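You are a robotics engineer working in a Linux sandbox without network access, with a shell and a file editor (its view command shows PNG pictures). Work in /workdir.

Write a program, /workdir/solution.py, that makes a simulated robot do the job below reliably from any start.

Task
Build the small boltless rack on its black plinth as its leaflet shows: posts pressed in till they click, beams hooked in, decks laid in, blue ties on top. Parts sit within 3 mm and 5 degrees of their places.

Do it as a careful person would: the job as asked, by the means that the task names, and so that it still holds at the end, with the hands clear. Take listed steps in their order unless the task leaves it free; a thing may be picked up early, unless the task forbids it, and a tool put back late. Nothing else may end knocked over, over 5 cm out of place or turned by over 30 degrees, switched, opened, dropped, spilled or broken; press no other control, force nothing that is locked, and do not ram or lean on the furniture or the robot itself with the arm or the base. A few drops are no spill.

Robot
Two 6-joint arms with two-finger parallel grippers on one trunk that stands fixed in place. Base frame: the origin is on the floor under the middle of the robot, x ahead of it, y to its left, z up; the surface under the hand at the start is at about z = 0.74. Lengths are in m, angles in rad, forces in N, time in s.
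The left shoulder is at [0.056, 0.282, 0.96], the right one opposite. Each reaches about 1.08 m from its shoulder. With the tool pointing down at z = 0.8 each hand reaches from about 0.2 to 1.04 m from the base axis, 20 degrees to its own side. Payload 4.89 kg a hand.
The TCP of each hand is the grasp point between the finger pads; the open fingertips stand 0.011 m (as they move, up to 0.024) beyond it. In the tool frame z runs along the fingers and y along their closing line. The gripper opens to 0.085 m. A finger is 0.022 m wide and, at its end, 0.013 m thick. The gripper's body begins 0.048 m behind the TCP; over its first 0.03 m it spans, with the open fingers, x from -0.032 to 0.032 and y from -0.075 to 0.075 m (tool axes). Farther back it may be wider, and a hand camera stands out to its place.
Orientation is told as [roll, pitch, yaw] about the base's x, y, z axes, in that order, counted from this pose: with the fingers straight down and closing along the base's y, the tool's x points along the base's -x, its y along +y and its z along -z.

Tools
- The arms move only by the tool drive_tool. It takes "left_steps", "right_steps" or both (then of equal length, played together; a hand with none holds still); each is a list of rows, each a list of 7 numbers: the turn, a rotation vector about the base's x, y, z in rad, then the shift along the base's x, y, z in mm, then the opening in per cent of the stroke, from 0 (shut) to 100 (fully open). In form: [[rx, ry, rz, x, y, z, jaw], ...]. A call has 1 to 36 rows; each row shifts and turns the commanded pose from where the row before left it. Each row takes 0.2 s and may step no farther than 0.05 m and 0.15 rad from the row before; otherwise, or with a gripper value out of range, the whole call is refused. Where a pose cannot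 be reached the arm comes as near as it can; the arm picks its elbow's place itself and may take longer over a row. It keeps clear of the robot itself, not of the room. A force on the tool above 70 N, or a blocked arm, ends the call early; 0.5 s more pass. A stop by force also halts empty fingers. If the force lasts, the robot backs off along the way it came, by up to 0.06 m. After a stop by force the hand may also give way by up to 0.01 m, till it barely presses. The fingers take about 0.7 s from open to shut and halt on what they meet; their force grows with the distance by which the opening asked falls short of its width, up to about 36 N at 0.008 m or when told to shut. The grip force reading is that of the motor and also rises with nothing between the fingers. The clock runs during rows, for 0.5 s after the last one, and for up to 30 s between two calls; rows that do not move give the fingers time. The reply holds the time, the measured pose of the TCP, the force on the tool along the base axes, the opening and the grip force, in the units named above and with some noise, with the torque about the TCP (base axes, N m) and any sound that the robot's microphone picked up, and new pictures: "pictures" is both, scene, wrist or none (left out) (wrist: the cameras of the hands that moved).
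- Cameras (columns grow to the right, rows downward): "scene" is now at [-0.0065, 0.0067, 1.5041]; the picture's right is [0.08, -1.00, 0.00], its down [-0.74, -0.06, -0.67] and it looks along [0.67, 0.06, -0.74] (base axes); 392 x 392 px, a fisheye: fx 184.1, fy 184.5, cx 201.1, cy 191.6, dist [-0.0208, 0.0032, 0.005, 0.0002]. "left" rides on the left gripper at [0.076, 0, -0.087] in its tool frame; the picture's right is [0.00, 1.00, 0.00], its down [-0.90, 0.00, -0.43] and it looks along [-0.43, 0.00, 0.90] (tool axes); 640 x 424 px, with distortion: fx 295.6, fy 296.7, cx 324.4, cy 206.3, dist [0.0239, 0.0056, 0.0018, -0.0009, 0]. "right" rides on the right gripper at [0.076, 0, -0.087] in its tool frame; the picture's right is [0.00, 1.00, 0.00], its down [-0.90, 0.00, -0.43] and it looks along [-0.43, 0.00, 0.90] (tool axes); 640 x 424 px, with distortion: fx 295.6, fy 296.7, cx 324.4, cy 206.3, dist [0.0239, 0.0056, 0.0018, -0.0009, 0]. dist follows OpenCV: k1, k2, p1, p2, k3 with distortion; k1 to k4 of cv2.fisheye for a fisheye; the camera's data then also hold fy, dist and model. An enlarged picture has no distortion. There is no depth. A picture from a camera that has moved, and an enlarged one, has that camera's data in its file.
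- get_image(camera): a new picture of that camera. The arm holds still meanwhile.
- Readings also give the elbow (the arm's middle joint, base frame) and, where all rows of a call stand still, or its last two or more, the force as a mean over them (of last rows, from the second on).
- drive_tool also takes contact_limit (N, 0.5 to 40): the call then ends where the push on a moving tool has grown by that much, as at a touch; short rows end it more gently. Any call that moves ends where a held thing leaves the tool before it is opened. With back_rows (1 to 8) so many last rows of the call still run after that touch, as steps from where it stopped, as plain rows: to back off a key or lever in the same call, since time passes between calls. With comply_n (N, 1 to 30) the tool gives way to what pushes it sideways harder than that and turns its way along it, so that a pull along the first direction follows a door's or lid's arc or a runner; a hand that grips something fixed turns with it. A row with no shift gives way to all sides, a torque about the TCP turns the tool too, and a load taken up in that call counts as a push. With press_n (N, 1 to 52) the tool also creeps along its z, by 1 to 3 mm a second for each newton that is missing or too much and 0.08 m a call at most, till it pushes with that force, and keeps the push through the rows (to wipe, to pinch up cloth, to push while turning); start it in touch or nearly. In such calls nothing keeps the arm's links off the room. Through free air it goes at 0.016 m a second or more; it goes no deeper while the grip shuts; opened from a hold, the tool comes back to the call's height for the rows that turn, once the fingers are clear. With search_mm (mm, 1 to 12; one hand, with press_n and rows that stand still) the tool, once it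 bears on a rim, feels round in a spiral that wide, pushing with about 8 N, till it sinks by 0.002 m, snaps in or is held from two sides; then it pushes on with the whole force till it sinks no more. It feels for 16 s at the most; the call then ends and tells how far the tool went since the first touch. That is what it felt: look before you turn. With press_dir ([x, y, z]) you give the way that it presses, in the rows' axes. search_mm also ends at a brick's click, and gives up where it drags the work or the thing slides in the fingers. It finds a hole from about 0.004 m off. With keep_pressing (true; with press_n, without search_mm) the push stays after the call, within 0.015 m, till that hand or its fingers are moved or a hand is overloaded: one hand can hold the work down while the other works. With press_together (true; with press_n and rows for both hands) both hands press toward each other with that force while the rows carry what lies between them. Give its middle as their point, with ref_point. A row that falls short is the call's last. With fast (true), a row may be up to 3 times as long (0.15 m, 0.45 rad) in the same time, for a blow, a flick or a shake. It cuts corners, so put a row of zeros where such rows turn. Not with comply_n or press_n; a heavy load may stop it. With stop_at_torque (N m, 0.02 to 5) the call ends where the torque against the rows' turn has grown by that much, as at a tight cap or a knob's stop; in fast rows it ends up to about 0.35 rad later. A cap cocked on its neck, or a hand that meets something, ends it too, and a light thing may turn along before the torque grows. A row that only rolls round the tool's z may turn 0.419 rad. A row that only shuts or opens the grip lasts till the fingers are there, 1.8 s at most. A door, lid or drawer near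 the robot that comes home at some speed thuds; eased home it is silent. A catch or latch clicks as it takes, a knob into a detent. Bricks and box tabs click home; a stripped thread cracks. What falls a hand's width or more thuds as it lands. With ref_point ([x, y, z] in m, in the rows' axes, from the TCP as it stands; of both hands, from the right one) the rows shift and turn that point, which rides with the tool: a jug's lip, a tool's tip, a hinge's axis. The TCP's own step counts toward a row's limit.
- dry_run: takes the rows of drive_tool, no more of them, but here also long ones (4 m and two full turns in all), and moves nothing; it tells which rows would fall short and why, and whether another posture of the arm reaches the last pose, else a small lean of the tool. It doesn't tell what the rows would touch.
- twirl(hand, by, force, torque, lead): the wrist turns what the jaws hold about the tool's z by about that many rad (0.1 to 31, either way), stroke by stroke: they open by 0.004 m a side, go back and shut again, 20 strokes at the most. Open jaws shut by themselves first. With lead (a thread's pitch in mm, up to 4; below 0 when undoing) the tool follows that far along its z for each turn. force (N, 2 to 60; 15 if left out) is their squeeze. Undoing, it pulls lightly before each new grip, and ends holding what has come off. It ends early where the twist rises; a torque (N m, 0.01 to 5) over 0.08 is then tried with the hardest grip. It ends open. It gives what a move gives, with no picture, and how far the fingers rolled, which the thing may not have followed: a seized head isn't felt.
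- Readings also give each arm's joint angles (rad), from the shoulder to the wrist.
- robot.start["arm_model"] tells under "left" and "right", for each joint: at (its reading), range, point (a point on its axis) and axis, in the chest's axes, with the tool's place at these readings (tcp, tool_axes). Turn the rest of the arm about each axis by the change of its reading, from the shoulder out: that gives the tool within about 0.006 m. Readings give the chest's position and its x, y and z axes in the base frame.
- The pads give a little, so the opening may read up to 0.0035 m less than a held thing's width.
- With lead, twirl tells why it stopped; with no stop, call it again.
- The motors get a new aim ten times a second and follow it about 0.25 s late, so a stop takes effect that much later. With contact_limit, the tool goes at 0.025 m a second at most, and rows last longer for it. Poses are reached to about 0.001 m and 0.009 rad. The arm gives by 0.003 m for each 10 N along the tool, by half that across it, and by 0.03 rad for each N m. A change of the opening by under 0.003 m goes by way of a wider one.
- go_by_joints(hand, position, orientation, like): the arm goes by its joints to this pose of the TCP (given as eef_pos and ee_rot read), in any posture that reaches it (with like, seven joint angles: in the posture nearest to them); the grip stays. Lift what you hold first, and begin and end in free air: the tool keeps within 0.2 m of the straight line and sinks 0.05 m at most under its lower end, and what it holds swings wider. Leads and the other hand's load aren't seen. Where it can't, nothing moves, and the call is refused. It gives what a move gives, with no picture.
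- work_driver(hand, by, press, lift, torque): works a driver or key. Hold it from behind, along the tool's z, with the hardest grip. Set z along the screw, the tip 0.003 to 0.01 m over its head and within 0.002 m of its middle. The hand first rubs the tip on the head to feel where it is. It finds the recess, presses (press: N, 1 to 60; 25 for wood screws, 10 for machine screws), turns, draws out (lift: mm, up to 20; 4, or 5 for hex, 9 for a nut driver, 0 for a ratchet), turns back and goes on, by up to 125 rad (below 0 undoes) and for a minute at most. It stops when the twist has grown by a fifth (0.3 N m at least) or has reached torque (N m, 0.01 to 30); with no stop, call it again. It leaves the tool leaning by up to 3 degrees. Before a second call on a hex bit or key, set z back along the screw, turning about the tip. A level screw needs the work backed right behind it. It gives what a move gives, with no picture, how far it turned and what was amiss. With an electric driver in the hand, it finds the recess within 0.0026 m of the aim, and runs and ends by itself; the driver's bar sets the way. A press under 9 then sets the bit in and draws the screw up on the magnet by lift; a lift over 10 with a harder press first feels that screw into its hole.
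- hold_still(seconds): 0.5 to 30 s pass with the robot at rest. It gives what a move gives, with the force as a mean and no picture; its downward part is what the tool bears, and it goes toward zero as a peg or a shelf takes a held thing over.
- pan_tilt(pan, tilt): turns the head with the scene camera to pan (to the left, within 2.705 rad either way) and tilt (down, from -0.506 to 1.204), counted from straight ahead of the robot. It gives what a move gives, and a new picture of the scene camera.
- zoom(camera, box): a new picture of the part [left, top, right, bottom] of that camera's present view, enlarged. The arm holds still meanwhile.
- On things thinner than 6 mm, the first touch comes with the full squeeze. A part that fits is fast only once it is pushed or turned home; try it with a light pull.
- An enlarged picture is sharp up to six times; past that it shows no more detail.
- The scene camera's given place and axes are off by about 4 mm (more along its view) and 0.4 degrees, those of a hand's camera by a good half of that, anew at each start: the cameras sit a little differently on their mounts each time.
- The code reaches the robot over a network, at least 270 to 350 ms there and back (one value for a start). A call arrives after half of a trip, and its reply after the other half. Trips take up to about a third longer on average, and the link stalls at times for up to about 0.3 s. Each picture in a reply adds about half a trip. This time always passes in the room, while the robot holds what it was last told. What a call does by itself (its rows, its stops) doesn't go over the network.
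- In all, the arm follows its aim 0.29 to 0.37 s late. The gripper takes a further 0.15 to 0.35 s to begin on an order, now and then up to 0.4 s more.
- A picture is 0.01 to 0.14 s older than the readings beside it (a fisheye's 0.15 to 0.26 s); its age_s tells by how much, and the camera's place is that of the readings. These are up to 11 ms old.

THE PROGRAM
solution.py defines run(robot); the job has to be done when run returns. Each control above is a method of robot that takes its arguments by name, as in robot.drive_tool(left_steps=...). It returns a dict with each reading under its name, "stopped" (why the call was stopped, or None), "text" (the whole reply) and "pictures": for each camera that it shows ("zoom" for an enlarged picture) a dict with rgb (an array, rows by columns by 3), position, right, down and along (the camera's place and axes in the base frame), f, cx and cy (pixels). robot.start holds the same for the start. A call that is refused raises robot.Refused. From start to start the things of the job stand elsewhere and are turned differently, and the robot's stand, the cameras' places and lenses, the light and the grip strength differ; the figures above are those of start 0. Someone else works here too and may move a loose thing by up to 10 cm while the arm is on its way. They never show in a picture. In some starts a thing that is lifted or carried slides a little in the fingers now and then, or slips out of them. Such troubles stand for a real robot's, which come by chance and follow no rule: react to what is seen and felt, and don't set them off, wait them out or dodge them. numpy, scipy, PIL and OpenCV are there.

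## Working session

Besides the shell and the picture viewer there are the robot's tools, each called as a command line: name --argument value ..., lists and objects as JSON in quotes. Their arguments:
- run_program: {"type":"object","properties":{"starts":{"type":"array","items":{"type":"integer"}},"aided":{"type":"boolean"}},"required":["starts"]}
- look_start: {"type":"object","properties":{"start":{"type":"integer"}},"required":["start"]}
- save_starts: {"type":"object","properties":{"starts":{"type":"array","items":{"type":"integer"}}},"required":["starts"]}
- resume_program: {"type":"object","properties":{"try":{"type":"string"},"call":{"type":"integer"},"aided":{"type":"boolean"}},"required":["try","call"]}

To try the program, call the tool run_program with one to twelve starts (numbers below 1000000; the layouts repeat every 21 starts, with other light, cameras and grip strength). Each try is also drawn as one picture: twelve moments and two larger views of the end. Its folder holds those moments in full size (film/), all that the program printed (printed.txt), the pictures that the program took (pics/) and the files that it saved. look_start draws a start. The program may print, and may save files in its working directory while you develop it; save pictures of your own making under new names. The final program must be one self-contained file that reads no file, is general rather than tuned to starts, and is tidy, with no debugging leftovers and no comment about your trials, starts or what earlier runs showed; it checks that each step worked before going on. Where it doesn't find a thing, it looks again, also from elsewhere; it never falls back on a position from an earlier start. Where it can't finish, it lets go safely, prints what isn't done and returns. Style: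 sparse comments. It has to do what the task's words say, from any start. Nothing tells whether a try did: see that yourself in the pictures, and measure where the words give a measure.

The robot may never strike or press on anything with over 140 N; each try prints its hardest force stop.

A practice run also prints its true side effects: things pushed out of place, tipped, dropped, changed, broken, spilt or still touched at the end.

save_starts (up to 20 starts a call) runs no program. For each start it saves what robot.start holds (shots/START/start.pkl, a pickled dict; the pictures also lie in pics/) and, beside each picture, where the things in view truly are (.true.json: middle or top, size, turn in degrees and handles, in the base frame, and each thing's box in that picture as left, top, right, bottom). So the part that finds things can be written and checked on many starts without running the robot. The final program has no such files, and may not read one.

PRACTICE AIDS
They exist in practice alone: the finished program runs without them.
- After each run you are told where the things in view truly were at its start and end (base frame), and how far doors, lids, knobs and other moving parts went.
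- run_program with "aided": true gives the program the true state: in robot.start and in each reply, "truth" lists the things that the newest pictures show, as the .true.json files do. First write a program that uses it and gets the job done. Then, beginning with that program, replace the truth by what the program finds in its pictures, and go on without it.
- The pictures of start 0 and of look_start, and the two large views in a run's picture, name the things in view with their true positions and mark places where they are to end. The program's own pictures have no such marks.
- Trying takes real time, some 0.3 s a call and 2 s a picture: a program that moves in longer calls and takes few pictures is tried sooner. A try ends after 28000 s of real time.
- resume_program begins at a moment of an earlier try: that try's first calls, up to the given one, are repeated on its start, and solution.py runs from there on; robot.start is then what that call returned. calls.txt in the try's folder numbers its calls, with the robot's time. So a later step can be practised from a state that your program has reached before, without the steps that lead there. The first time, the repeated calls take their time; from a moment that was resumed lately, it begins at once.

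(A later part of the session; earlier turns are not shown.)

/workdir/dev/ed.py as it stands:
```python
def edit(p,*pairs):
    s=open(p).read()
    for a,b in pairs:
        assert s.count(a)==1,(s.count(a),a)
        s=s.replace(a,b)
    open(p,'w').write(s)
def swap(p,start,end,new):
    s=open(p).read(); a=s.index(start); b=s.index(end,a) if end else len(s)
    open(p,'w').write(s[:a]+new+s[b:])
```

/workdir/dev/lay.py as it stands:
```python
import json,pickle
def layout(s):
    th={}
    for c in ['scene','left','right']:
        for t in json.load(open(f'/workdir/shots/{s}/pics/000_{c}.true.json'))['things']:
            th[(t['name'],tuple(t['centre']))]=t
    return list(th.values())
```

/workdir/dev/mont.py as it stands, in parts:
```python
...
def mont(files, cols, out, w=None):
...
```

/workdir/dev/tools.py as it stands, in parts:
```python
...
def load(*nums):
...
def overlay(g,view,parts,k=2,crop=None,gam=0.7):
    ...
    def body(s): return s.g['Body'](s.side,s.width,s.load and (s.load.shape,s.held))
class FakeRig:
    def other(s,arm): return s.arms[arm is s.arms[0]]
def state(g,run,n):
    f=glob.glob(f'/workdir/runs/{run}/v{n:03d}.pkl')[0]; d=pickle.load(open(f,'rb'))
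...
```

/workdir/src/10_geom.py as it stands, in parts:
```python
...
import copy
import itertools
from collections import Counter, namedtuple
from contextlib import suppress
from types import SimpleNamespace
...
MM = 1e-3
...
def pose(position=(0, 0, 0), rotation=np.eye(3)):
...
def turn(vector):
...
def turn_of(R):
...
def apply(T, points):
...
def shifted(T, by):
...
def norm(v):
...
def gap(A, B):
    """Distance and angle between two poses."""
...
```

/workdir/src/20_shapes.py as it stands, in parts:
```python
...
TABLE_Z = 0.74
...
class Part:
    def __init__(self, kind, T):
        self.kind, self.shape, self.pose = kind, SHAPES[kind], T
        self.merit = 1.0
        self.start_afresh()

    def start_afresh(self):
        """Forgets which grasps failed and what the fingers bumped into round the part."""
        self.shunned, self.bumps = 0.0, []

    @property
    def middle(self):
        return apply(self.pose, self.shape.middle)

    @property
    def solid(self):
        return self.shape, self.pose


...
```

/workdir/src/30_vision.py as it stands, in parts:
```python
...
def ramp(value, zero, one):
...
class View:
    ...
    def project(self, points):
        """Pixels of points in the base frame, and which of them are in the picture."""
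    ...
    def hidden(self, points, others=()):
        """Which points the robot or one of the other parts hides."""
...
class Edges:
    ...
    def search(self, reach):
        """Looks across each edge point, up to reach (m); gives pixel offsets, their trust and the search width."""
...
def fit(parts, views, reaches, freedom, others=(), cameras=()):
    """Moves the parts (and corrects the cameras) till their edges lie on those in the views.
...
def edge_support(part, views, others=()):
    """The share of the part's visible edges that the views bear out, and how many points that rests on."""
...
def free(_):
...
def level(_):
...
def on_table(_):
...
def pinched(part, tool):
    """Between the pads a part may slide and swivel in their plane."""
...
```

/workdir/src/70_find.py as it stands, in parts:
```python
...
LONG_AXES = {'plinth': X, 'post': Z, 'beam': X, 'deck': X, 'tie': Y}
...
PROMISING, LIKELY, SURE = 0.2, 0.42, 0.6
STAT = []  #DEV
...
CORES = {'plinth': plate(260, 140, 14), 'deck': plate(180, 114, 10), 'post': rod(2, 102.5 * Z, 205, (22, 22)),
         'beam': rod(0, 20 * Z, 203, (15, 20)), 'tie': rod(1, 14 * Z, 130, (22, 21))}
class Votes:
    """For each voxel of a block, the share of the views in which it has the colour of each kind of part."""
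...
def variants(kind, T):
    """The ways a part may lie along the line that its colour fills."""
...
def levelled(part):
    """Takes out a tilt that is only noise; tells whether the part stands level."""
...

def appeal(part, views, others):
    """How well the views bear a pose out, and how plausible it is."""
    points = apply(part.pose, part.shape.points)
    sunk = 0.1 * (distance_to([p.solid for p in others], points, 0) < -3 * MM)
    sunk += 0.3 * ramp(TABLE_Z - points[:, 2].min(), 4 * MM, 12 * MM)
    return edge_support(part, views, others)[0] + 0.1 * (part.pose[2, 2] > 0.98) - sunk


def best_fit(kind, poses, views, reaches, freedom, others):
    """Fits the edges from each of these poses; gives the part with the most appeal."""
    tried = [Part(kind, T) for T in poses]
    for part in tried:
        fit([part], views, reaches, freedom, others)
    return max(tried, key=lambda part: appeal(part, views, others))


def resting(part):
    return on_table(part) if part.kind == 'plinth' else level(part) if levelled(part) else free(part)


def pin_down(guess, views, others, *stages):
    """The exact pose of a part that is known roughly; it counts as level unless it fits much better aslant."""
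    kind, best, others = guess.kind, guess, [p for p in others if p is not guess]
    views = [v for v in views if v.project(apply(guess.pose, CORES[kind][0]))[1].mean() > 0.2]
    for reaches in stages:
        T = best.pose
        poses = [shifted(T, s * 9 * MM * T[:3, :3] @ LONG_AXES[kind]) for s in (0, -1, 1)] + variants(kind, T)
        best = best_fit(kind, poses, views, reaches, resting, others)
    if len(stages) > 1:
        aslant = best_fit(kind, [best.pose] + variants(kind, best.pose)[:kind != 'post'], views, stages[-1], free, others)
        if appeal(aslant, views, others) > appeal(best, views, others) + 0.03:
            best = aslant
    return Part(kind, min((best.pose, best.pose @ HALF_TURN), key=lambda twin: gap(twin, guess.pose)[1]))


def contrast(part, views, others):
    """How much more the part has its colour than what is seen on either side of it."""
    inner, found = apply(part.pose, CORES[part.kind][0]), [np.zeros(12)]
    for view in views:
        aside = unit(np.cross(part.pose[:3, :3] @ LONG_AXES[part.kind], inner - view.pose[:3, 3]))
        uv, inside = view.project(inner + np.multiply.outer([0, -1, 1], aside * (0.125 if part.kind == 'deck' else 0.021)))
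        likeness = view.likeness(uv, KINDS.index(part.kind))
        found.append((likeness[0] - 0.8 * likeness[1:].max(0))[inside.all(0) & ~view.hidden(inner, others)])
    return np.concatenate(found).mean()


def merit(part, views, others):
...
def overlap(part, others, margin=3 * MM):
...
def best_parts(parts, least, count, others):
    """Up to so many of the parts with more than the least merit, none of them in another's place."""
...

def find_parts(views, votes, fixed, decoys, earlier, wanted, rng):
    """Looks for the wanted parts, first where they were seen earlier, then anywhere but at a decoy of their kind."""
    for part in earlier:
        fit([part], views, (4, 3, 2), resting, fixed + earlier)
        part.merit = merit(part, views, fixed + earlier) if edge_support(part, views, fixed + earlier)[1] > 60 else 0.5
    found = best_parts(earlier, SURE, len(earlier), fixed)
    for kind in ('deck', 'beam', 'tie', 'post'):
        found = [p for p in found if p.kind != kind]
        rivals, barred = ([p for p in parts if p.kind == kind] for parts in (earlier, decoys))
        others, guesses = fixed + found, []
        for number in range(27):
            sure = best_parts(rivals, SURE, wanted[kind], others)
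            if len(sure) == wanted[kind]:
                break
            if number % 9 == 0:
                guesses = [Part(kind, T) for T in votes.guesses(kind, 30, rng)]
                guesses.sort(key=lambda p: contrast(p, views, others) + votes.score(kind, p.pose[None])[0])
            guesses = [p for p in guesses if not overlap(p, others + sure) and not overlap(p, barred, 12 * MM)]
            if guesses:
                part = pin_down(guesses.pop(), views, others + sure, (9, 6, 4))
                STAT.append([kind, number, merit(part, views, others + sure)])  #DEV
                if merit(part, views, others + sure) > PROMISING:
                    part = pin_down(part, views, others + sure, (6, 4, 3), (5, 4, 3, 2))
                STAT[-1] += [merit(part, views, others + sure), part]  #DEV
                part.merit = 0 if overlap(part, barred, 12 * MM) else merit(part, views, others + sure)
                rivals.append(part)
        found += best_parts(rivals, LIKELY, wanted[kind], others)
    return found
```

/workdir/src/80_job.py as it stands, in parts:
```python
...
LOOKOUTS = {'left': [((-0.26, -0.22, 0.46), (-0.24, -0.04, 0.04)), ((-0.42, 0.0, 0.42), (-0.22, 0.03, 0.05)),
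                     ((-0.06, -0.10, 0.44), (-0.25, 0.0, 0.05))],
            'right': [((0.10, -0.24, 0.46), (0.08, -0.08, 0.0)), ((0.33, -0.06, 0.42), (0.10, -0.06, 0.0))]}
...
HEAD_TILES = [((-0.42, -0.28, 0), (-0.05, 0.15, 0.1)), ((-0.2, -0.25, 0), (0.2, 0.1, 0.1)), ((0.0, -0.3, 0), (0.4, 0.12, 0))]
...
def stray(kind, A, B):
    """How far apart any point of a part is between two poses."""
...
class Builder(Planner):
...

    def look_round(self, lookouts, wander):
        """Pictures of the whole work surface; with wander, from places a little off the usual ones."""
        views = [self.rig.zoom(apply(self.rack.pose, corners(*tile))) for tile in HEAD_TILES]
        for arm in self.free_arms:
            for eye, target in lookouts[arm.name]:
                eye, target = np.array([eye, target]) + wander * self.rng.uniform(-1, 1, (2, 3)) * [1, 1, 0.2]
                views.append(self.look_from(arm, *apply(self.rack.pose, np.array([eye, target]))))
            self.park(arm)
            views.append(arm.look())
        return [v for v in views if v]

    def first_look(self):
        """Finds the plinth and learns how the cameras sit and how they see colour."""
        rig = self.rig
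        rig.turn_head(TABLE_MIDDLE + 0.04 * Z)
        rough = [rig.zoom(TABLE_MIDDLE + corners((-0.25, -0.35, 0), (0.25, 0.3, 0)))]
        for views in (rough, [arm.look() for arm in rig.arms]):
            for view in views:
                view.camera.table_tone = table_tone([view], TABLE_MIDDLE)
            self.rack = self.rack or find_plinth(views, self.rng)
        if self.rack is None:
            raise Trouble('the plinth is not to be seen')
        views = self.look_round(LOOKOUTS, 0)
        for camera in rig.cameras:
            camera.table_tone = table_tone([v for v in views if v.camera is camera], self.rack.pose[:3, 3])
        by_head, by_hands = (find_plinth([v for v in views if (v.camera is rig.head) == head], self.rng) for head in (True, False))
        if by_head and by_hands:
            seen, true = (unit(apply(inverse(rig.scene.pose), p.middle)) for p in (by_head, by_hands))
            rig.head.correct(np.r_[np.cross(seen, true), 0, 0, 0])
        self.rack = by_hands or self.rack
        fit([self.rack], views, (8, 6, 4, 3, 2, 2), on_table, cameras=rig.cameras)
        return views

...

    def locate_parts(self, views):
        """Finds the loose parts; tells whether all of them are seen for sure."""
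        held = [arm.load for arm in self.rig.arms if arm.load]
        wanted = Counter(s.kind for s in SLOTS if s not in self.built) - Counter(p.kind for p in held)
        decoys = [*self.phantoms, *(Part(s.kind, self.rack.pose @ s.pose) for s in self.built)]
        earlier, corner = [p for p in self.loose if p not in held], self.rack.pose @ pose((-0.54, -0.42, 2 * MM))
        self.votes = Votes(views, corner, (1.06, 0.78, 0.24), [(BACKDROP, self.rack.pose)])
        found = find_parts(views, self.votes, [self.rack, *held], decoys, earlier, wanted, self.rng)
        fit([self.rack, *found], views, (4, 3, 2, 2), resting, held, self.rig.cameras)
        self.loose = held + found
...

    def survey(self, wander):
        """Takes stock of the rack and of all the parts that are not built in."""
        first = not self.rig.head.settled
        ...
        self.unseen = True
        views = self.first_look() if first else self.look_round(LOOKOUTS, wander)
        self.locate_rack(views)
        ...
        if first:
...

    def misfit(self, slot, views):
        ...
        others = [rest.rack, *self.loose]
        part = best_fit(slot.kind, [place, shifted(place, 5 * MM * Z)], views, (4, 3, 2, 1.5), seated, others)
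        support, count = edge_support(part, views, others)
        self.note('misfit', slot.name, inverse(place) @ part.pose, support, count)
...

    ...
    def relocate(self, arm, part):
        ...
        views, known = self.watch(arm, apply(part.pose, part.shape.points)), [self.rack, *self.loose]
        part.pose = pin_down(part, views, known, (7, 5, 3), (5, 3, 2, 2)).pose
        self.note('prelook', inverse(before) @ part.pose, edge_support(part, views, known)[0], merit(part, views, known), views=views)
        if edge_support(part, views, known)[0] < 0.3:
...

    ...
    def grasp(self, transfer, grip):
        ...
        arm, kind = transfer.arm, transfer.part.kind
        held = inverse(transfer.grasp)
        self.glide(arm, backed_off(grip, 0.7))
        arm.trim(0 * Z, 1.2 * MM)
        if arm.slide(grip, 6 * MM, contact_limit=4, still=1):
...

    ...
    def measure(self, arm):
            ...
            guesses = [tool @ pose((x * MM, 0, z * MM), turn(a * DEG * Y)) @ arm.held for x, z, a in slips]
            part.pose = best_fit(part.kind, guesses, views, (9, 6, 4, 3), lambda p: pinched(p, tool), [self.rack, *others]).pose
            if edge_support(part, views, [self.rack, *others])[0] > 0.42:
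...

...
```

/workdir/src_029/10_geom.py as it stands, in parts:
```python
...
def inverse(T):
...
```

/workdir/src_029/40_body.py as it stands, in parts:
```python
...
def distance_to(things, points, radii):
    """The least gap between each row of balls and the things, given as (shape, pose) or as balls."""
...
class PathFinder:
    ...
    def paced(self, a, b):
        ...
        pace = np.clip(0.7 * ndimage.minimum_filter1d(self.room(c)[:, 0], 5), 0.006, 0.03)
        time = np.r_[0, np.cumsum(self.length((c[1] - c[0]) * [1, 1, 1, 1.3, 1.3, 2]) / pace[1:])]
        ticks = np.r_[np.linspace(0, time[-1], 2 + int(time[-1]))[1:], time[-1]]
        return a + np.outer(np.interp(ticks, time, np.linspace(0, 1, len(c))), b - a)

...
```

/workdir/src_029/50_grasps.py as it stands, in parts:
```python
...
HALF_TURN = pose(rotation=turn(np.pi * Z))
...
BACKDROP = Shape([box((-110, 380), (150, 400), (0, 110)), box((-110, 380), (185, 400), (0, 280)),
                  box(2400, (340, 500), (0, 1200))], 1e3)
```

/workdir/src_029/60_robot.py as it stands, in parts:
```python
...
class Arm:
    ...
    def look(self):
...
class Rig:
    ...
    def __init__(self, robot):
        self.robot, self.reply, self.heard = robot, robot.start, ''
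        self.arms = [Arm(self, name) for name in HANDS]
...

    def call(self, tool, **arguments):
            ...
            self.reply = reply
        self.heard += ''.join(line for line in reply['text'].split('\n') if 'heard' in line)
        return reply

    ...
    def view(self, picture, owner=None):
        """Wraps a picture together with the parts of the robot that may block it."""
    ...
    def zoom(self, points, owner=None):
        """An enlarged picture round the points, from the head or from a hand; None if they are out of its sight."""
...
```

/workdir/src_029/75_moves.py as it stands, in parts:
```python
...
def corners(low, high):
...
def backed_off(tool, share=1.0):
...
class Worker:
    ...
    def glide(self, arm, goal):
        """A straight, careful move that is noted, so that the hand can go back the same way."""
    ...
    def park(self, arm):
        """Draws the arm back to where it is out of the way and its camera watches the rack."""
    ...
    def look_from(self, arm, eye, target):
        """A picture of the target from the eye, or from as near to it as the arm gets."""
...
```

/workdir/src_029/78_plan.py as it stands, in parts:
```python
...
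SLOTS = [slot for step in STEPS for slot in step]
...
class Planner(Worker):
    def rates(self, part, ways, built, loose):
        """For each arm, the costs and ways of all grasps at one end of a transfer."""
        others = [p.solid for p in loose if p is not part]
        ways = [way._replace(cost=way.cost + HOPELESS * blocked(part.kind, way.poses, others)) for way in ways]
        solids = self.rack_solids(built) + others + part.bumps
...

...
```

```bash
cd /workdir/dev; python3 - <<'E'
from ed import edit, swap
swap('/workdir/src/80_job.py','    def look_round(self, lookouts, wander):','    def first_look(self):','''    def look_round(self, lookouts, wander):
        """Pictures of the whole work surface from the free hands; with wander, from a little off the usual places."""
        views = []
        for arm in self.free_arms:
            for eye, target in lookouts[arm.name]:
                eye, target = np.array([eye, target]) + wander * self.rng.uniform(-1, 1, (2, 3)) * [1, 1, 0.2]
                views.append(self.look_from(arm, *apply(self.rack.pose, np.array([eye, target]))))
            self.park(arm)
        return views

    def overview(self, wander):
        tiles = [self.rig.zoom(apply(self.rack.pose, corners(*tile))) for tile in HEAD_TILES]
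        return [v for v in tiles if v] + self.look_round(LOOKOUTS, wander) + [arm.look() for arm in self.free_arms]

''')
edit('/workdir/src/80_job.py',("views = self.look_round(LOOKOUTS, 0)","views = self.overview(0)"),("else self.look_round(LOOKOUTS, wander)","else self.overview(wander)"))
E
cat > q15.py <<'E'
from tools import *
import resource
g=load(); globals().update(g)
def pp(T): return '[%s|%s]' % (' '.join('%.0f' % v for v in T[:3, 3] * 1000), ' '.join('%.0f' % v for v in np.degrees(turn_of(T[:3, :3]))))
for a in sys.argv[1:]:
    run,n=a.split(':'); b,V=state(g,run,int(n)); t0=time.process_time(); g.get('STAT',[]).clear()
    held=[x.load for x in b.rig.arms if x.load]; ref=[p for p in b.loose if p not in held]; b.loose=held; b.rig.cameras=[]
    if len(V)==20: A,B=V[:10],[V[i] for i in (13,14,15,17,18)]
    else: A,B=V,[]
    ok=b.locate_parts(A); t1=time.process_time()
    if not ok and B: b.locate_parts(A+B)
    t2=time.process_time(); out=[]
    mine=[p for p in b.loose if p not in held]
    for r in ref:
        d,p=min([(min(stray(r.kind,r.pose,p.pose),stray(r.kind,r.pose,p.pose@HALF_TURN)),p) for p in mine if p.kind==r.kind] or [(9,None)],key=lambda x:x[0])
        out.append('%s%.2f'%(r.kind[0],p.merit) if d<0.003 else '\n    DIFF %s ref %s %.2f got %s %.2f off %.0f\n'%(r.kind,pp(r.pose),merit(r,V,[b.rack,*ref]),p and pp(p.pose),p.merit if p else 0,d*1000))
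    print(a,len(V),'%.0f+%.0fs %.0fMB'%(t1-t0,t2-t1,resource.getrusage(resource.RUSAGE_SELF).ru_maxrss/1024),len(mine),'/',len(ref),*out,flush=True)
    with open('/tmp/stat.txt','a') as f:
        for k,num,m1,m2,p in g.get('STAT',[]):
            true=any(r.kind==k and norm(r.middle-p.middle)<0.006 for r in ref); print(a,k,num,'%.2f %.2f'%(m1,m2),int(true),file=f)
E
rm -f /tmp/stat.txt
A="028_start45:0 028_start46:0 028_start47:0 028_start48:0 028_start50:0 028_start54:0 028_start54:54 029_start52:0 029_start52:10 029_start52:18 029_start52:31 029_start52:55 029_start53:0 029_start53:48"; B="029_start61:0 029_start61:51 029_start56:0 029_start57:0 029_start57:2 029_start58:0 029_start59:0 027_start105:2 027_start105:4 027_start105:14 027_start113:16 027_start123:18"
(timeout 570 python3 -u q15.py $A > /tmp/a1.txt 2>&1 &) ; timeout 570 python3 -u q15.py $B > /tmp/b1.txt 2>&1; sleep 5; cat /tmp/a1.txt /tmp/b1.txt
```

```text
028_start45:0 10 72+0s 320MB 12 / 12 d0.85 d0.82 b0.91 b0.82 b0.85 b0.78 t0.80 t0.68 p0.75 p0.70 p0.72 p0.71
028_start46:0 10 60+0s 346MB 12 / 12 d0.88 d0.80 b0.92 b0.89 b0.74 b0.77 t0.73 t0.72 p0.74 p0.73 p0.71 p0.70
028_start47:0 10 122+0s 346MB 12 / 12 d0.81 d0.84 b0.80 b0.79 b0.83 b0.74 t0.69 t0.60 p0.72 p0.71 p0.68 p0.67
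029_start61:0 20 183+221s 428MB 12 / 12 d0.84 d0.58 b0.83 b0.73 b0.67 b0.67 t0.79 t0.72 p0.66 p0.60 p0.61 p0.57
```

```bash
cd /workdir/dev; ps aux --sort=-%cpu | head -5 | cut -c1-200; cat /tmp/stat.txt | awk '{printf "%s %s %s %s %s %s | ", $1,$2,$3,$4,$5,$6} NR%4==0{print ""}' | sed 's/02[89]_start//g'; lscpu | grep -E "Model name|Thread|MHz|L2|L3"
```

```text
USER       PID %CPU %MEM    VSZ   RSS TTY      STAT START   TIME COMMAND
root        48  0.8  0.0      0     0 ?        S    16:30   2:00 [kswapd0]
root         1  0.7  0.3  67408 13144 ?        S<Ll 16:30   1:55 /process_api --firecracker-init --addr 0.0.0.0:2024 --max-ws-buffer-size 32768 --block-local-connections --log-vsock-port 5002 --contro
root      3859  0.4  0.0      0     0 ?        I    19:21   0:19 [kdamond.0]
45:0 deck 0 0.85 0.85 1 | 45:0 deck 1 0.82 0.82 1 | 45:0 beam 0 0.91 0.91 1 | 45:0 beam 1 0.82 0.82 1 | 
45:0 beam 2 0.82 0.85 1 | 45:0 beam 3 0.74 0.78 1 | 45:0 tie 0 0.80 0.80 1 | 45:0 tie 1 0.68 0.68 1 | 
45:0 post 0 0.72 0.72 1 | 45:0 post 1 0.75 0.75 1 | 45:0 post 2 0.44 0.71 1 | 45:0 post 3 0.70 0.70 1 | 
46:0 deck 0 0.88 0.88 1 | 46:0 deck 1 0.80 0.80 1 | 46:0 beam 0 0.92 0.92 1 | 46:0 beam 1 0.89 0.89 1 | 
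46:0 beam 2 0.74 0.77 1 | 46:0 beam 3 0.74 0.74 1 | 46:0 tie 0 0.72 0.72 1 | 46:0 tie 1 0.73 0.73 1 | 
46:0 post 0 0.71 0.71 1 | 46:0 post 1 0.45 0.73 1 | 46:0 post 2 0.74 0.74 1 | 46:0 post 3 0.70 0.70 1 | 
47:0 deck 0 0.81 0.81 1 | 47:0 deck 1 0.84 0.84 1 | 47:0 beam 0 0.78 0.83 1 | 47:0 beam 1 0.79 0.79 1 | 
47:0 beam 2 0.80 0.80 1 | 47:0 beam 3 0.77 0.74 1 | 47:0 tie 0 0.69 0.69 1 | 47:0 tie 1 0.60 0.60 1 | 
47:0 post 0 0.71 0.71 1 | 47:0 post 1 0.67 0.67 1 | 47:0 post 2 0.72 0.72 1 | 47:0 post 3 0.45 0.45 0 | 
47:0 post 4 0.37 0.40 0 | 47:0 post 5 0.26 0.26 0 | 47:0 post 6 0.27 0.27 0 | 47:0 post 7 0.29 0.28 0 | 
47:0 post 8 0.31 0.36 0 | 47:0 post 9 0.68 0.68 1 | 61:0 deck 0 0.83 0.83 1 | 61:0 deck 1 0.30 0.31 0 | 
61:0 deck 2 0.15 0.15 0 | 61:0 deck 3 0.16 0.16 0 | 61:0 deck 4 0.21 0.21 0 | 61:0 deck 5 0.58 0.58 1 | 
61:0 deck 6 0.16 0.16 0 | 61:0 deck 7 0.11 0.11 0 | 61:0 deck 8 0.13 0.13 0 | 61:0 deck 9 0.37 0.65 1 | 
61:0 deck 10 0.26 0.26 0 | 61:0 deck 11 0.33 0.51 1 | 61:0 deck 12 0.24 0.30 0 | 61:0 deck 13 0.15 0.15 0 | 
61:0 deck 14 0.13 0.13 0 | 61:0 deck 15 0.16 0.16 0 | 61:0 deck 16 0.58 0.58 1 | 61:0 deck 17 0.16 0.16 0 | 
61:0 deck 18 0.75 0.75 1 | 61:0 deck 19 0.38 0.58 1 | 61:0 deck 20 0.12 0.12 0 | 61:0 deck 21 0.26 0.27 0 | 
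61:0 deck 22 0.21 0.21 0 | 61:0 deck 23 0.14 0.14 0 | 61:0 deck 24 0.58 0.58 1 | 61:0 deck 25 0.19 0.19 0 | 
61:0 deck 26 0.12 0.12 0 | 61:0 beam 0 0.84 0.84 1 | 61:0 beam 1 0.66 0.80 1 | 61:0 beam 2 0.73 0.73 1 | 
61:0 beam 3 0.66 0.66 1 | 61:0 tie 0 0.79 0.80 1 | 61:0 tie 1 0.70 0.70 1 | 61:0 post 0 0.68 0.68 1 | 
61:0 post 1 0.60 0.61 1 | 61:0 post 2 0.60 0.60 1 | 61:0 post 3 0.53 0.58 1 | 61:0 post 4 0.30 0.39 0 | 
61:0 post 5 0.23 0.24 0 | 61:0 post 6 0.16 0.16 0 | 61:0 post 7 0.22 0.24 0 | 61:0 post 8 0.12 0.12 0 | 
61:0 post 9 0.60 0.60 1 | 61:0 post 10 0.58 0.58 1 | 61:0 post 11 0.15 0.15 0 | 61:0 post 12 0.26 0.26 0 | 
61:0 post 13 0.21 0.22 0 | 61:0 post 14 0.23 0.24 0 | 61:0 post 15 0.20 0.22 0 | 61:0 post 16 0.11 0.11 0 | 
61:0 post 17 0.09 0.09 0 | 61:0 post 18 0.60 0.60 1 | 61:0 post 19 0.50 0.58 1 | 61:0 post 20 0.25 0.26 0 | 
61:0 post 21 0.18 0.18 0 | 61:0 post 22 0.34 0.38 0 | 61:0 post 23 0.15 0.15 0 | 61:0 post 24 0.18 0.18 0 | 
61:0 post 25 0.12 0.12 0 | 61:0 post 26 0.23 0.24 0 | 61:0 deck 0 0.61 0.71 1 | 61:0 deck 1 0.72 0.72 1 | 
61:0 deck 2 0.25 0.48 1 | 61:0 deck 3 0.58 0.58 1 | 61:0 deck 4 0.14 0.14 0 | 61:0 deck 5 0.16 0.16 0 | 
61:0 deck 6 0.13 0.13 0 | 61:0 deck 7 0.14 0.14 0 | 61:0 deck 8 0.10 0.10 0 | 61:0 deck 9 0.29 0.40 0 | 
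61:0 deck 10 0.12 0.12 0 | 61:0 deck 11 0.20 0.20 0 | 61:0 deck 12 0.58 0.58 1 | 61:0 deck 13 0.16 0.16 0 | 
61:0 deck 14 0.28 0.62 1 | 61:0 deck 15 0.12 0.12 0 | 61:0 deck 16 0.15 0.15 0 | 61:0 deck 17 0.16 0.16 0 | 
61:0 deck 18 0.61 0.62 1 | 61:0 deck 19 0.25 0.28 0 | 61:0 deck 20 0.17 0.17 0 | 61:0 deck 21 0.58 0.58 1 | 
61:0 deck 22 0.51 0.74 1 | 61:0 deck 23 0.23 0.23 1 | 61:0 deck 24 0.15 0.15 0 | 61:0 deck 25 0.16 0.16 0 | 
61:0 deck 26 0.16 0.16 0 | 61:0 post 0 0.57 0.57 1 | 61:0 post 1 0.32 0.40 0 | 61:0 post 2 0.35 0.35 0 | 
61:0 post 3 0.07 0.07 0 | 61:0 post 4 0.24 0.27 0 | 61:0 post 5 0.10 0.10 0 | 61:0 post 6 0.09 0.09 0 | 
61:0 post 7 0.10 0.10 0 | 61:0 post 8 0.17 0.17 0 | 61:0 post 9 0.58 0.57 1 | 61:0 post 10 0.33 0.41 0 | 
61:0 post 11 0.26 0.12 0 | 61:0 post 12 0.03 0.03 0 | 61:0 post 13 0.16 0.16 0 | 61:0 post 14 0.24 0.27 0 | 
61:0 post 15 0.19 0.19 0 | 61:0 post 16 0.12 0.12 0 | 61:0 post 17 0.28 0.29 0 | 61:0 post 18 0.57 0.57 1 | 
61:0 post 19 0.36 0.41 0 | 61:0 post 20 0.23 0.26 0 | 61:0 post 21 0.15 0.15 0 | 61:0 post 22 0.23 0.24 0 | 
61:0 post 23 0.15 0.15 0 | 61:0 post 24 0.11 0.11 0 | 61:0 post 25 0.21 0.21 0 | 61:0 post 26 0.11 0.11 0 | bash: lscpu: command not found
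```

```bash
cd /workdir/dev; python3 - <<'E'
from ed import edit, swap
swap('/workdir/src/70_find.py','def appeal(part','def contrast(part','''def appeal(part, views, others):
    """How well the views bear a pose out, and how plausible it is."""
    points = apply(part.pose, part.shape.points)
    sunk = 0.1 * (distance_to([p.solid for p in others], points, 0) < -3 * MM)
    sunk += 0.3 * ramp(TABLE_Z - points[:, 2].min(), 4 * MM, 12 * MM)
    return edge_support(part, views, others)[0] + 0.1 * (part.pose[2, 2] > 0.98) - sunk


def best_fit(kind, poses, views, reaches, freedom, others):
    """Fits the edges from each of these poses; gives the part with the most appeal, and that appeal."""
    tried = [Part(kind, T) for T in poses]
    for part in tried:
        fit([part], views, reaches, freedom, others)
    return max(((part, appeal(part, views, others)) for part in tried), key=lambda pair: pair[1])


def resting(part):
    return on_table(part) if part.kind == 'plinth' else level(part) if levelled(part) else free(part)


def clarity(view, points, others):
    seen = view.project(points)[1] & ~view.hidden(points, others)
    return np.sum(seen * view.focal[0] / norm(points - view.pose[:3, 3]))


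def pin_down(guess, views, others, reaches):
    """The exact pose of a part that is known roughly; it counts as level unless it fits much better aslant."""
    kind, best, score, others = guess.kind, guess, 0, [p for p in others if p is not guess]
    views = sorted(views, key=lambda v: -clarity(v, apply(guess.pose, CORES[kind][0]), others))[:7]
    for stage in range(4):
        T, before = best.pose, score
        poses = [shifted(T, s * 9 * MM * T[:3, :3] @ LONG_AXES[kind]) for s in (0, -1, 1)] + variants(kind, T)
        best, score = best_fit(kind, poses, views, (6, 4, 2.5) if stage else reaches, resting, others)
        if score < max(before + 0.04, PROMISING):
            break
    if score > PROMISING:
        upright = [] if kind == 'post' else variants(kind, best.pose)[:1]
        aslant, aslant_score = best_fit(kind, [best.pose, *upright], views, (4, 3, 2), free, others)
        best = aslant if aslant_score > score + 0.04 else best
    fit([best], views, (2, 2), resting if best.pose[2, 2] > 0.99999 else free, others)
    return Part(kind, min((best.pose, best.pose @ HALF_TURN), key=lambda twin: gap(twin, guess.pose)[1]))


''')
s=open('/workdir/src/70_find.py').read(); s=s[:s.index('\n\ndef find_parts')]; open('/workdir/src/70_find.py','w').write(s)
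swap('/workdir/src/80_job.py','    def locate_parts(self, views):','    def survey(self','''    def search(self, kind, count, rivals, views, others):
        """Looks anywhere for so many parts of a kind, asking less the longer it takes; rivals are those seen before."""
        decoys = [p for p in (*self.phantoms, *(Part(s.kind, self.rack.pose @ s.pose) for s in self.built)) if p.kind == kind]
        guesses = []
        for number, least in enumerate(np.linspace(SURE + 0.03, LIKELY, 27)):
            good = best_parts(rivals, min(least, SURE), count, others)
            if len(good) == count:
                break
            if number % 9 == 0:
                guesses = [Part(kind, T) for T in self.votes.guesses(kind, 30, self.rng)]
                guesses.sort(key=lambda p: contrast(p, views, others) + self.votes.score(kind, p.pose[None])[0])
            guesses = [p for p in guesses if not overlap(p, others + good) and not overlap(p, decoys, 12 * MM)]
            if guesses:
                part = pin_down(guesses.pop(), views, others + good, (9, 6, 4))
                part.merit = 0 if overlap(part, decoys, 12 * MM) else merit(part, views, others + good)
                STAT.append([kind, number, part.merit, part.merit, part])  #DEV
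                rivals = rivals + [part]
                self.rig.keep_in_touch()
        return best_parts(rivals, LIKELY, count, others)

    def locate_parts(self, views):
        """Finds the loose parts, first where they were seen earlier; tells whether all of them are seen for sure."""
        held = [arm.load for arm in self.rig.arms if arm.load]
        wanted = Counter(s.kind for s in SLOTS if s not in self.built) - Counter(p.kind for p in held)
        earlier, known = [p for p in self.loose if p not in held], [self.rack, *self.loose]
        self.votes = Votes(views, self.rack.pose @ pose((-0.54, -0.42, 2 * MM)), (1.06, 0.78, 0.24), [(BACKDROP, self.rack.pose)])
        for part in earlier:
            fit([part], views, (4, 3, 2), resting, known)
            part.merit = merit(part, views, known) if edge_support(part, views, known)[1] > 60 else 0.5
        found = best_parts(earlier, SURE, len(earlier), [self.rack, *held])
        for kind in ('deck', 'beam', 'tie', 'post'):
            found = [p for p in found if p.kind != kind]
            found += self.search(kind, wanted[kind], [p for p in earlier if p.kind == kind], views, [self.rack, *held, *found])
        fit([self.rack, *found], views, (4, 3, 2, 2), resting, held, self.rig.cameras)
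        self.loose = held + found
        return sum(p.merit > SURE for p in found) == sum(wanted.values())

''')
edit('/workdir/src/80_job.py',
 ("views, (4, 3, 2, 1.5), seated, others)\n","views, (4, 3, 2, 1.5), seated, others)[0]\n"),
 ("lambda p: pinched(p, tool), [self.rack, *others]).pose","lambda p: pinched(p, tool), [self.rack, *others])[0].pose"),
 ('''        part.pose = pin_down(part, views, known, (7, 5, 3), (5, 3, 2, 2)).pose
''','''        part.views = views + part.views[:3] * int(edge_support(part, views, known)[0] > 0.4)
        part.pose = pin_down(part, part.views, known, (7, 5, 3)).pose
'''),
 ('''        held = inverse(transfer.grasp)
        self.glide(arm, backed_off(grip, 0.7))
''','''        held, transfer.part.views = inverse(transfer.grasp), []
        self.glide(arm, backed_off(grip, 0.7))
'''))
edit('/workdir/src/20_shapes.py',
 ('''        """Forgets which grasps failed and what the fingers bumped into round the part."""
        self.shunned, self.bumps = 0.0, []''','''        """Forgets the part's close-ups, which grasps failed and what the fingers bumped into round it."""
        self.views, self.shunned, self.bumps = [], 0.0, []'''))
edit('/workdir/src/60_robot.py',
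 ("self.robot, self.reply, self.heard = robot, robot.start, ''","self.robot, self.reply, self.heard, self.last_call = robot, robot.start, '', time.monotonic()"),
 ('''        self.heard += ''','''        self.last_call = time.monotonic()
        self.heard += '''),
 ('''    @property
    def clicks(self):''','''    def keep_in_touch(self):
        """Keeps the link to the robot from lying idle during long thinking."""
        if time.monotonic() - self.last_call > 60:
            self.call('hold_still', seconds=0.5)

    @property
    def clicks(self):'''))
edit('/workdir/src/10_geom.py',("import itertools\n","import itertools\nimport time\n"))
edit('/workdir/src/40_body.py',("        time = np.r_[0, np.cumsum","        clock = np.r_[0, np.cumsum"),
 ("np.r_[np.linspace(0, time[-1], 2 + int(time[-1]))[1:], time[-1]]","np.r_[np.linspace(0, clock[-1], 2 + int(clock[-1]))[1:], clock[-1]]"),
 ("np.interp(ticks, time,","np.interp(ticks, clock,"))
edit('/workdir/src/78_plan.py',('''        others = [p.solid for p in loose if p is not part]
        ways = [way''','''        self.rig.keep_in_touch()
        others = [p.solid for p in loose if p is not part]
        ways = [way'''))
edit('/workdir/dev/tools.py',("class FakeRig:\n","class FakeRig:\n    def keep_in_touch(s): pass\n"))
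E
grep -n "best_fit\|pin_down" ../src/*.py | cut -c1-160; python3 -u q12.py 029_start61:0 | cut -c1-150 | head -40
```

```text
../src/70_find.py:154:def best_fit(kind, poses, views, reaches, freedom, others):
../src/70_find.py:171:def pin_down(guess, views, others, reaches):
../src/70_find.py:178:        best, score = best_fit(kind, poses, views, (6, 4, 2.5) if stage else reaches, resting, others)
../src/70_find.py:183:        aslant, aslant_score = best_fit(kind, [best.pose, *upright], views, (4, 3, 2), free, others)
../src/80_job.py:108:                part = pin_down(guesses.pop(), views, others + good, (9, 6, 4))
../src/80_job.py:163:        part = best_fit(slot.kind, [place, shifted(place, 5 * MM * Z)], views, (4, 3, 2, 1.5), seated, others)[0]
../src/80_job.py:181:        part.pose = pin_down(part, part.views, known, (7, 5, 3)).pose
../src/80_job.py:271:            part.pose = best_fit(part.kind, guesses, views, (9, 6, 4, 3), lambda p: pinched(p, tool), [self.rack, *others])[0].pose
base 96.65625
views 20 [(np.int64(392), np.int64(392)), (np.int64(392), np.int64(392)), (np.int64(392), np.int64(392)), (np.int64(640), np.int64(424)), (np.int64(64
029_start61:0 78s d 0.83 d 0.54 b 0.85 b 0.80 b 0.72 b 0.67 t 0.80 t 0.71 p 0.68 p 0.62 p 0.60 p 0.59 365.2265625 [[0.5, 1.0], [0.5, 1.0], [0.5, 1.0],
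         6326084 function calls (6323993 primitive calls) in 81.853 seconds

   Ordered by: cumulative time
   List reduced from 279 to 28 due to restriction <28>

   ncalls  tottime  percall  cumtime  percall filename:lineno(function)
        1    0.002    0.002   81.853   81.853 /workdir/src/80_job.py:115(locate_parts)
        4    0.015    0.004   70.304   17.576 /workdir/src/80_job.py:95(search)
       22    0.005    0.000   53.321    2.424 /workdir/src/70_find.py:171(pin_down)
       55    0.012    0.000   50.658    0.921 /workdir/src/70_find.py:154(best_fit)
      282    2.545    0.009   47.648    0.169 /workdir/src/30_vision.py:163(fit)
     8698    6.475    0.001   30.143    0.003 /workdir/src/30_vision.py:141(search)
     9040    5.136    0.001   24.328    0.003 /workdir/src/30_vision.py:121(__init__)
      281    0.206    0.001   13.759    0.049 /workdir/src/30_vision.py:209(edge_support)
     8698    6.476    0.001   13.404    0.002 /workdir/src/30_vision.py:101(edge_strength)
    12680    4.034    0.000   13.315    0.001 /workdir/src/30_vision.py:70(hidden)
9073/7010    0.022    0.000   11.686    0.002 {built-in method builtins.max}
      314    0.001    0.000   11.669    0.037 /workdir/src/70_find.py:159(<genexpr>)
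      259    0.017    0.000   11.668    0.045 /workdir/src/70_find.py:146(appeal)
        5    1.286    0.257    9.215    1.843 /workdir/src/70_find.py:94(guesses)
    20596    3.695    0.000    6.463    0.000 /workdir/src/30_vision.py:83(likeness)
      232    0.023    0.000    6.172    0.027 /workdir/src/70_find.py:75(score)
    12700    2.922    0.000    6.165    0.000 /workdir/src/30_vision.py:54(project)
      696    0.179    0.000    6.093    0.009 /workdir/src/70_find.py:77(<genexpr>)
    26094    1.660    0.000    6.041    0.000 /workdir/src/30_vision.py:151(<genexpr>)
   200097    5.056    0.000    5.382    0.000 /workdir/src/10_geom.py:40(apply)
       50    0.312    0.006    5.171    0.103 /workdir/src/70_find.py:82(best_apart)
      464    5.032    0.011    5.032    0.011 {built-in method scipy.ndimage._nd_image.geometric_transform}
        1    1.019    1.019    4.972    4.972 /workdir/src/70_find.py:52(__init__)
   137393    1.106    0.000    4.903    0.000 /workdir/src/10_geom.py:53(dot)
      159    0.304    0.002    4.678    0.029 /workdir/src/70_find.py:189(contrast)
    27713    2.955    0.000    4.391    0.000 /workdir/src/20_shapes.py:40(hides)


9.475419967999997 365.2265625
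```

```bash
cd /workdir/dev; rm -f /tmp/stat.txt
A="028_start45:0 028_start46:0 028_start47:0 028_start48:0 028_start50:0 028_start54:0 028_start54:54 029_start52:0 029_start52:10 029_start52:18 029_start52:31 029_start52:55 029_start53:0 029_start53:48 026_start106:65 026_start106:74 026_start106:81 026_start109:73 026_start109:78 026_start105:91 021_start29:0 023_start30:0"; B="029_start61:0 029_start61:51 029_start56:0 029_start57:0 029_start57:2 029_start58:0 029_start59:0 027_start105:2 027_start105:4 027_start105:14 027_start113:16 027_start123:18 027_start123:34 027_start123:38 027_start105:20 021_start23:0 021_start28:0 023_start31:0 023_start32:0 023_start33:0 023_start34:0"
(timeout 2400 python3 -u q15.py $A > /tmp/a1.txt 2>&1 &) ; timeout 2400 python3 -u q15.py $B > /tmp/b1.txt 2>&1; while pgrep -f q15.py >/dev/null; do sleep 5; done; cat /tmp/a1.txt /tmp/b1.txt
```

```text
Still running in the background as job /tmp/bash_jobs.1000/677e3f18a35c (pid 16225).
```

```bash
cat /tmp/a1.txt /tmp/b1.txt | cut -c1-200
```

```text
028_start45:0 10 40+0s 324MB 12 / 12 d0.85 d0.82 b0.91 b0.81 b0.85 b0.78 t0.80 t0.68 p0.75 p0.70 p0.72 p0.71
028_start46:0 10 44+0s 345MB 12 / 12 d0.88 d0.80 b0.92 b0.89 b0.74 b0.74 t0.73 t0.72 p0.74 p0.73 p0.71 p0.70
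028_start47:0 10 51+0s 346MB 12 / 12 d0.81 d0.84 b0.80 b0.79 b0.83 b0.74 t0.69 t0.60 p0.72 p0.71 p0.68 p0.67
028_start48:0 20 42+27s 448MB 12 / 12 d0.82 d0.76 b0.80 b0.79 b0.77 b0.77 t0.74 t0.67 p0.74 p0.69 p0.60 p0.63
028_start50:0 10 38+0s 448MB 12 / 12 d0.88 d0.78 b0.86 b0.85 b0.77 b0.73 t0.74 t0.71 p0.71 p0.73 p0.69 p0.64
028_start54:0 20 56+21s 456MB 12 / 12 d0.86 d0.84 b0.77 b0.75 b0.76 b0.73 t0.74 t0.59 p0.73 p0.69 p0.69 p0.67
028_start54:54 20 16+24s 462MB 2 / 2 t0.72 t0.56
029_start52:0 10 38+0s 462MB 12 / 12 d0.86 d0.80 b0.78 b0.78 b0.73 b0.67 t0.71 t0.66 p0.72 p0.70 p0.71 p0.70
029_start52:10 10 54+0s 462MB 10 / 10 d0.87 d0.83 b0.78 b0.77 b0.74 b0.72 t0.81 t0.71 p0.71 p0.65
029_start52:18 10 33+0s 462MB 9 / 9 d0.86 d0.80 b0.78 b0.77 b0.71 b0.70 t0.83 t0.73 p0.73
029_start52:31 10 21+0s 462MB 7 / 7 d0.84 d0.79 b0.79 b0.78 b0.75 t0.82 t0.73
029_start52:55 10 14+0s 462MB 4 / 4 d0.82 b0.81 t0.82 t0.73
029_start53:0 10 40+0s 462MB 12 / 12 d0.79 d0.75 b0.77 b0.72 b0.72 b0.66 t0.73 t0.66 p0.73 p0.68 p0.66 p0.65
029_start53:48 10 11+0s 462MB 3 / 3 d0.79 t0.76 t0.73
026_start106:65 10 21+0s 462MB 4 / 4 d0.89 
    DIFF beam ref [954 -189 913|-10 16 -73] 0.65 got [715 341 895|-52 98 -114] 0.63 off 657
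 t0.75 t0.75
026_start106:74 10 20+0s 462MB 4 / 4 d0.85 
    DIFF beam ref [726 326 853|66 23 15] 0.68 got [711 334 898|78 40 23] 0.59 off 60
 t0.75 t0.70
026_start106:81 10 18+0s 462MB 4 / 4 d0.84 
    DIFF beam ref [869 -179 847|-36 -36 88] 0.69 got [709 343 895|77 41 23] 0.68 off 610
 t0.80 t0.77
026_start109:73 6 10+0s 462MB 3 / 3 d0.88 t0.73 t0.73
026_start109:78 10 20+0s 462MB 4 / 4 d0.85 
    DIFF beam ref [670 392 898|-75 -76 84] 0.64 got [703 390 892|-41 114 -113] 0.63 off 191
 t0.77 t0.75
026_start105:91 10 7+0s 462MB 1 / 1 t0.71
021_start29:0 10 46+0s 462MB 12 / 12 d0.83 d0.78 b0.87 b0.85 b0.75 b0.71 t0.74 t0.72 p0.74 p0.67 p0.66 p0.68
023_start30:0 10 42+0s 462MB 12 / 12 d0.83 d0.81 b0.75 b0.73 b0.73 b0.68 t0.81 t0.78 p0.76 p0.74 p0.67 p0.67
029_start61:0 20 46+34s 427MB 12 / 12 d0.84 d0.58 b0.84 b0.73 b0.67 b0.67 t0.79 t0.72 p0.66 p0.60 p0.61 p0.57
029_start61:51 20 35+22s 453MB 7 / 7 d0.83 d0.55 b0.87 b0.86 b0.77 t0.72 t0.73
029_start56:0 20 38+0s 453MB 12 / 12 d0.84 d0.80 b0.74 b0.76 b0.71 b0.62 t0.70 t0.69 p0.70 p0.67 p0.64 p0.65
029_start57:0 10 39+0s 453MB 12 / 12 d0.85 d0.84 b0.84 b0.77 b0.73 b0.68 t0.82 t0.67 p0.70 p0.71 p0.68 p0.67
029_start57:2 10 40+0s 453MB 12 / 12 d0.83 d0.82 b0.84 b0.77 b0.73 b0.69 t0.82 t0.68 p0.70 p0.71 p0.67 p0.65
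029_start58:0 20 42+0s 453MB 12 / 12 d0.84 d0.81 b0.81 b0.82 b0.78 b0.80 t0.63 t0.60 p0.75 p0.76 p0.73 p0.71
029_start59:0 10 44+0s 453MB 12 / 12 d0.85 d0.82 b0.85 b0.76 b0.74 b0.70 t0.81 t0.77 p0.77 p0.76 p0.76 p0.73
027_start105:2 10 44+0s 453MB 12 / 12 d0.79 d0.79 b0.80 b0.78 b0.72 b0.70 t0.73 t0.72 p0.71 p0.70 p0.70 p0.70
027_start105:4 20 43+11s 458MB 12 / 12 d0.80 d0.80 b0.79 b0.72 b0.70 b0.62 t0.77 t0.72 p0.72 p0.70 p0.68 p0.69
027_start105:14 10 38+0s 458MB 10 / 10 d0.85 d0.80 b0.77 b0.74 b0.73 b0.72 t0.75 t0.69 p0.70 p0.67
027_start113:16 20 105+104s 463MB 7 / 8 d0.83 d0.81 b0.84 
    DIFF beam ref [742 -85 787|-115 -115 22] 0.68 got [728 -85 749|-17 17 -89] 0.77 off 41
 b0.65 t0.80 t0.78 
    DIFF post ref [568 -720 767|0 0 -176] 0.52 got None 0.00 off 9000

027_start123:18 10 28+0s 463MB 8 / 8 d0.83 d0.85 b0.92 b0.74 b0.74 b0.73 t0.75 t0.75
027_start123:34 20 46+32s 463MB 5 / 5 d0.75 b0.73 b0.71 t0.77 t0.73
027_start123:38 10 37+0s 463MB 5 / 6 d0.78 
    DIFF deck ref [917 -140 804|-45 -45 82] 0.73 got [888 -100 860|3 4 89] 0.78 off 130
 b0.74 b0.73 t0.78 t0.75
027_start105:20 10 36+0s 463MB 10 / 10 d0.80 d0.80 b0.78 b0.72 b0.72 
    DIFF beam ref [772 -85 746|0 0 90] 0.69 got [763 -85 749|-17 17 -89] 0.85 off 10
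 t0.79 t0.72 p0.69 p0.67
021_start23:0 10 40+0s 463MB 12 / 12 d0.88 d0.84 b0.82 b0.80 b0.76 b0.73 t0.83 t0.70 p0.79 p0.70 p0.70 p0.67
021_start28:0 10 46+0s 463MB 12 / 12 d0.80 d0.82 b0.80 b0.80 b0.85 b0.76 t0.78 t0.72 p0.74 p0.74 p0.72 p0.57
023_start31:0 10 44+0s 463MB 12 / 12 d0.79 d0.59 b0.79 b0.75 b0.74 b0.70 t0.66 t0.68 p0.65 p0.63 p0.64 
    DIFF post ref [1035 -72 757|78 53 -54] 0.54 got [777 163 740|0 -0 -65] 0.65 off 548

023_start32:0 10 39+0s 463MB 12 / 12 d0.76 d0.76 b0.74 b0.71 b0.63 b0.61 t0.70 t0.69 p0.74 p0.66 p0.63 p0.59
023_start33:0 10 40+0s 463MB 12 / 12 d0.88 d0.86 b0.83 b0.71 b0.76 b0.72 t0.75 t0.62 p0.74 p0.71 p0.70 p0.65
023_start34:0 10 51+0s 463MB 12 / 12 d0.80 d0.80 b0.84 b0.81 b0.74 b0.70 t0.78 t0.74 p0.79 p0.74 p0.73 p0.70
```

```bash
cd /workdir/dev; cat > q16.py <<'E'
from tools import *
g=load(); globals().update(g)
b,V=state(g,'026_start106',65)
p=Part('beam',pose(np.array([715,341,895])*MM,turn(np.radians([-52,98,-114]))))
known=[b.rack,*b.loose]
fit([p],V,(2,2),free,known)
print([(v.who,np.round(edge_support(p,[v],known),2)) for v in V],contrast(p,V,known),merit(p,V,known))
ims=[cv2.resize(overlay(g,v,[*known,p],2),None,fx=0.5*480/v.size[0],fy=0.5*480/v.size[0],interpolation=cv2.INTER_AREA)[:400] for v in V]
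mont(ims,4,'m.png')
E
python3 q16.py; grep -B3 -A3 "v65" ../runs/026_start106/log.txt | cut -c1-200
```

```text
[('scene', array([0., 0.])), ('scene', array([0., 0.])), ('scene', array([0., 0.])), ('left', array([0., 0.])), ('left', array([0., 0.])), ('left', array([0., 0.])), ('left', array([ 0.02, 69.  ])), ('right', array([0., 0.])), ('right', array([0., 0.])), ('right', array([  0.61, 171.8 ]))] 0.5071428567171097 0.6410543840678067
  632 1735 placed 4 v64
  632 1735 misfit upper far beam [-0.0 -0.0 -0.1|0.0 -0.1 -0.0] 0.65 331.60
TROUBLE 632 no loose beam is to be seen
  652 1794 survey 8 d 0.89 b 0.65 t 0.76 t 0.75 v65
  652 1794 misfit upper far beam [-0.0 -0.0 -0.2|0.0 0.0 0.0] 0.69 597.20
   odd: b[954.2 -189.4 913.2|-9.9 15.9 -73.1]
   true: b[237 129 13 t180 y99]
```

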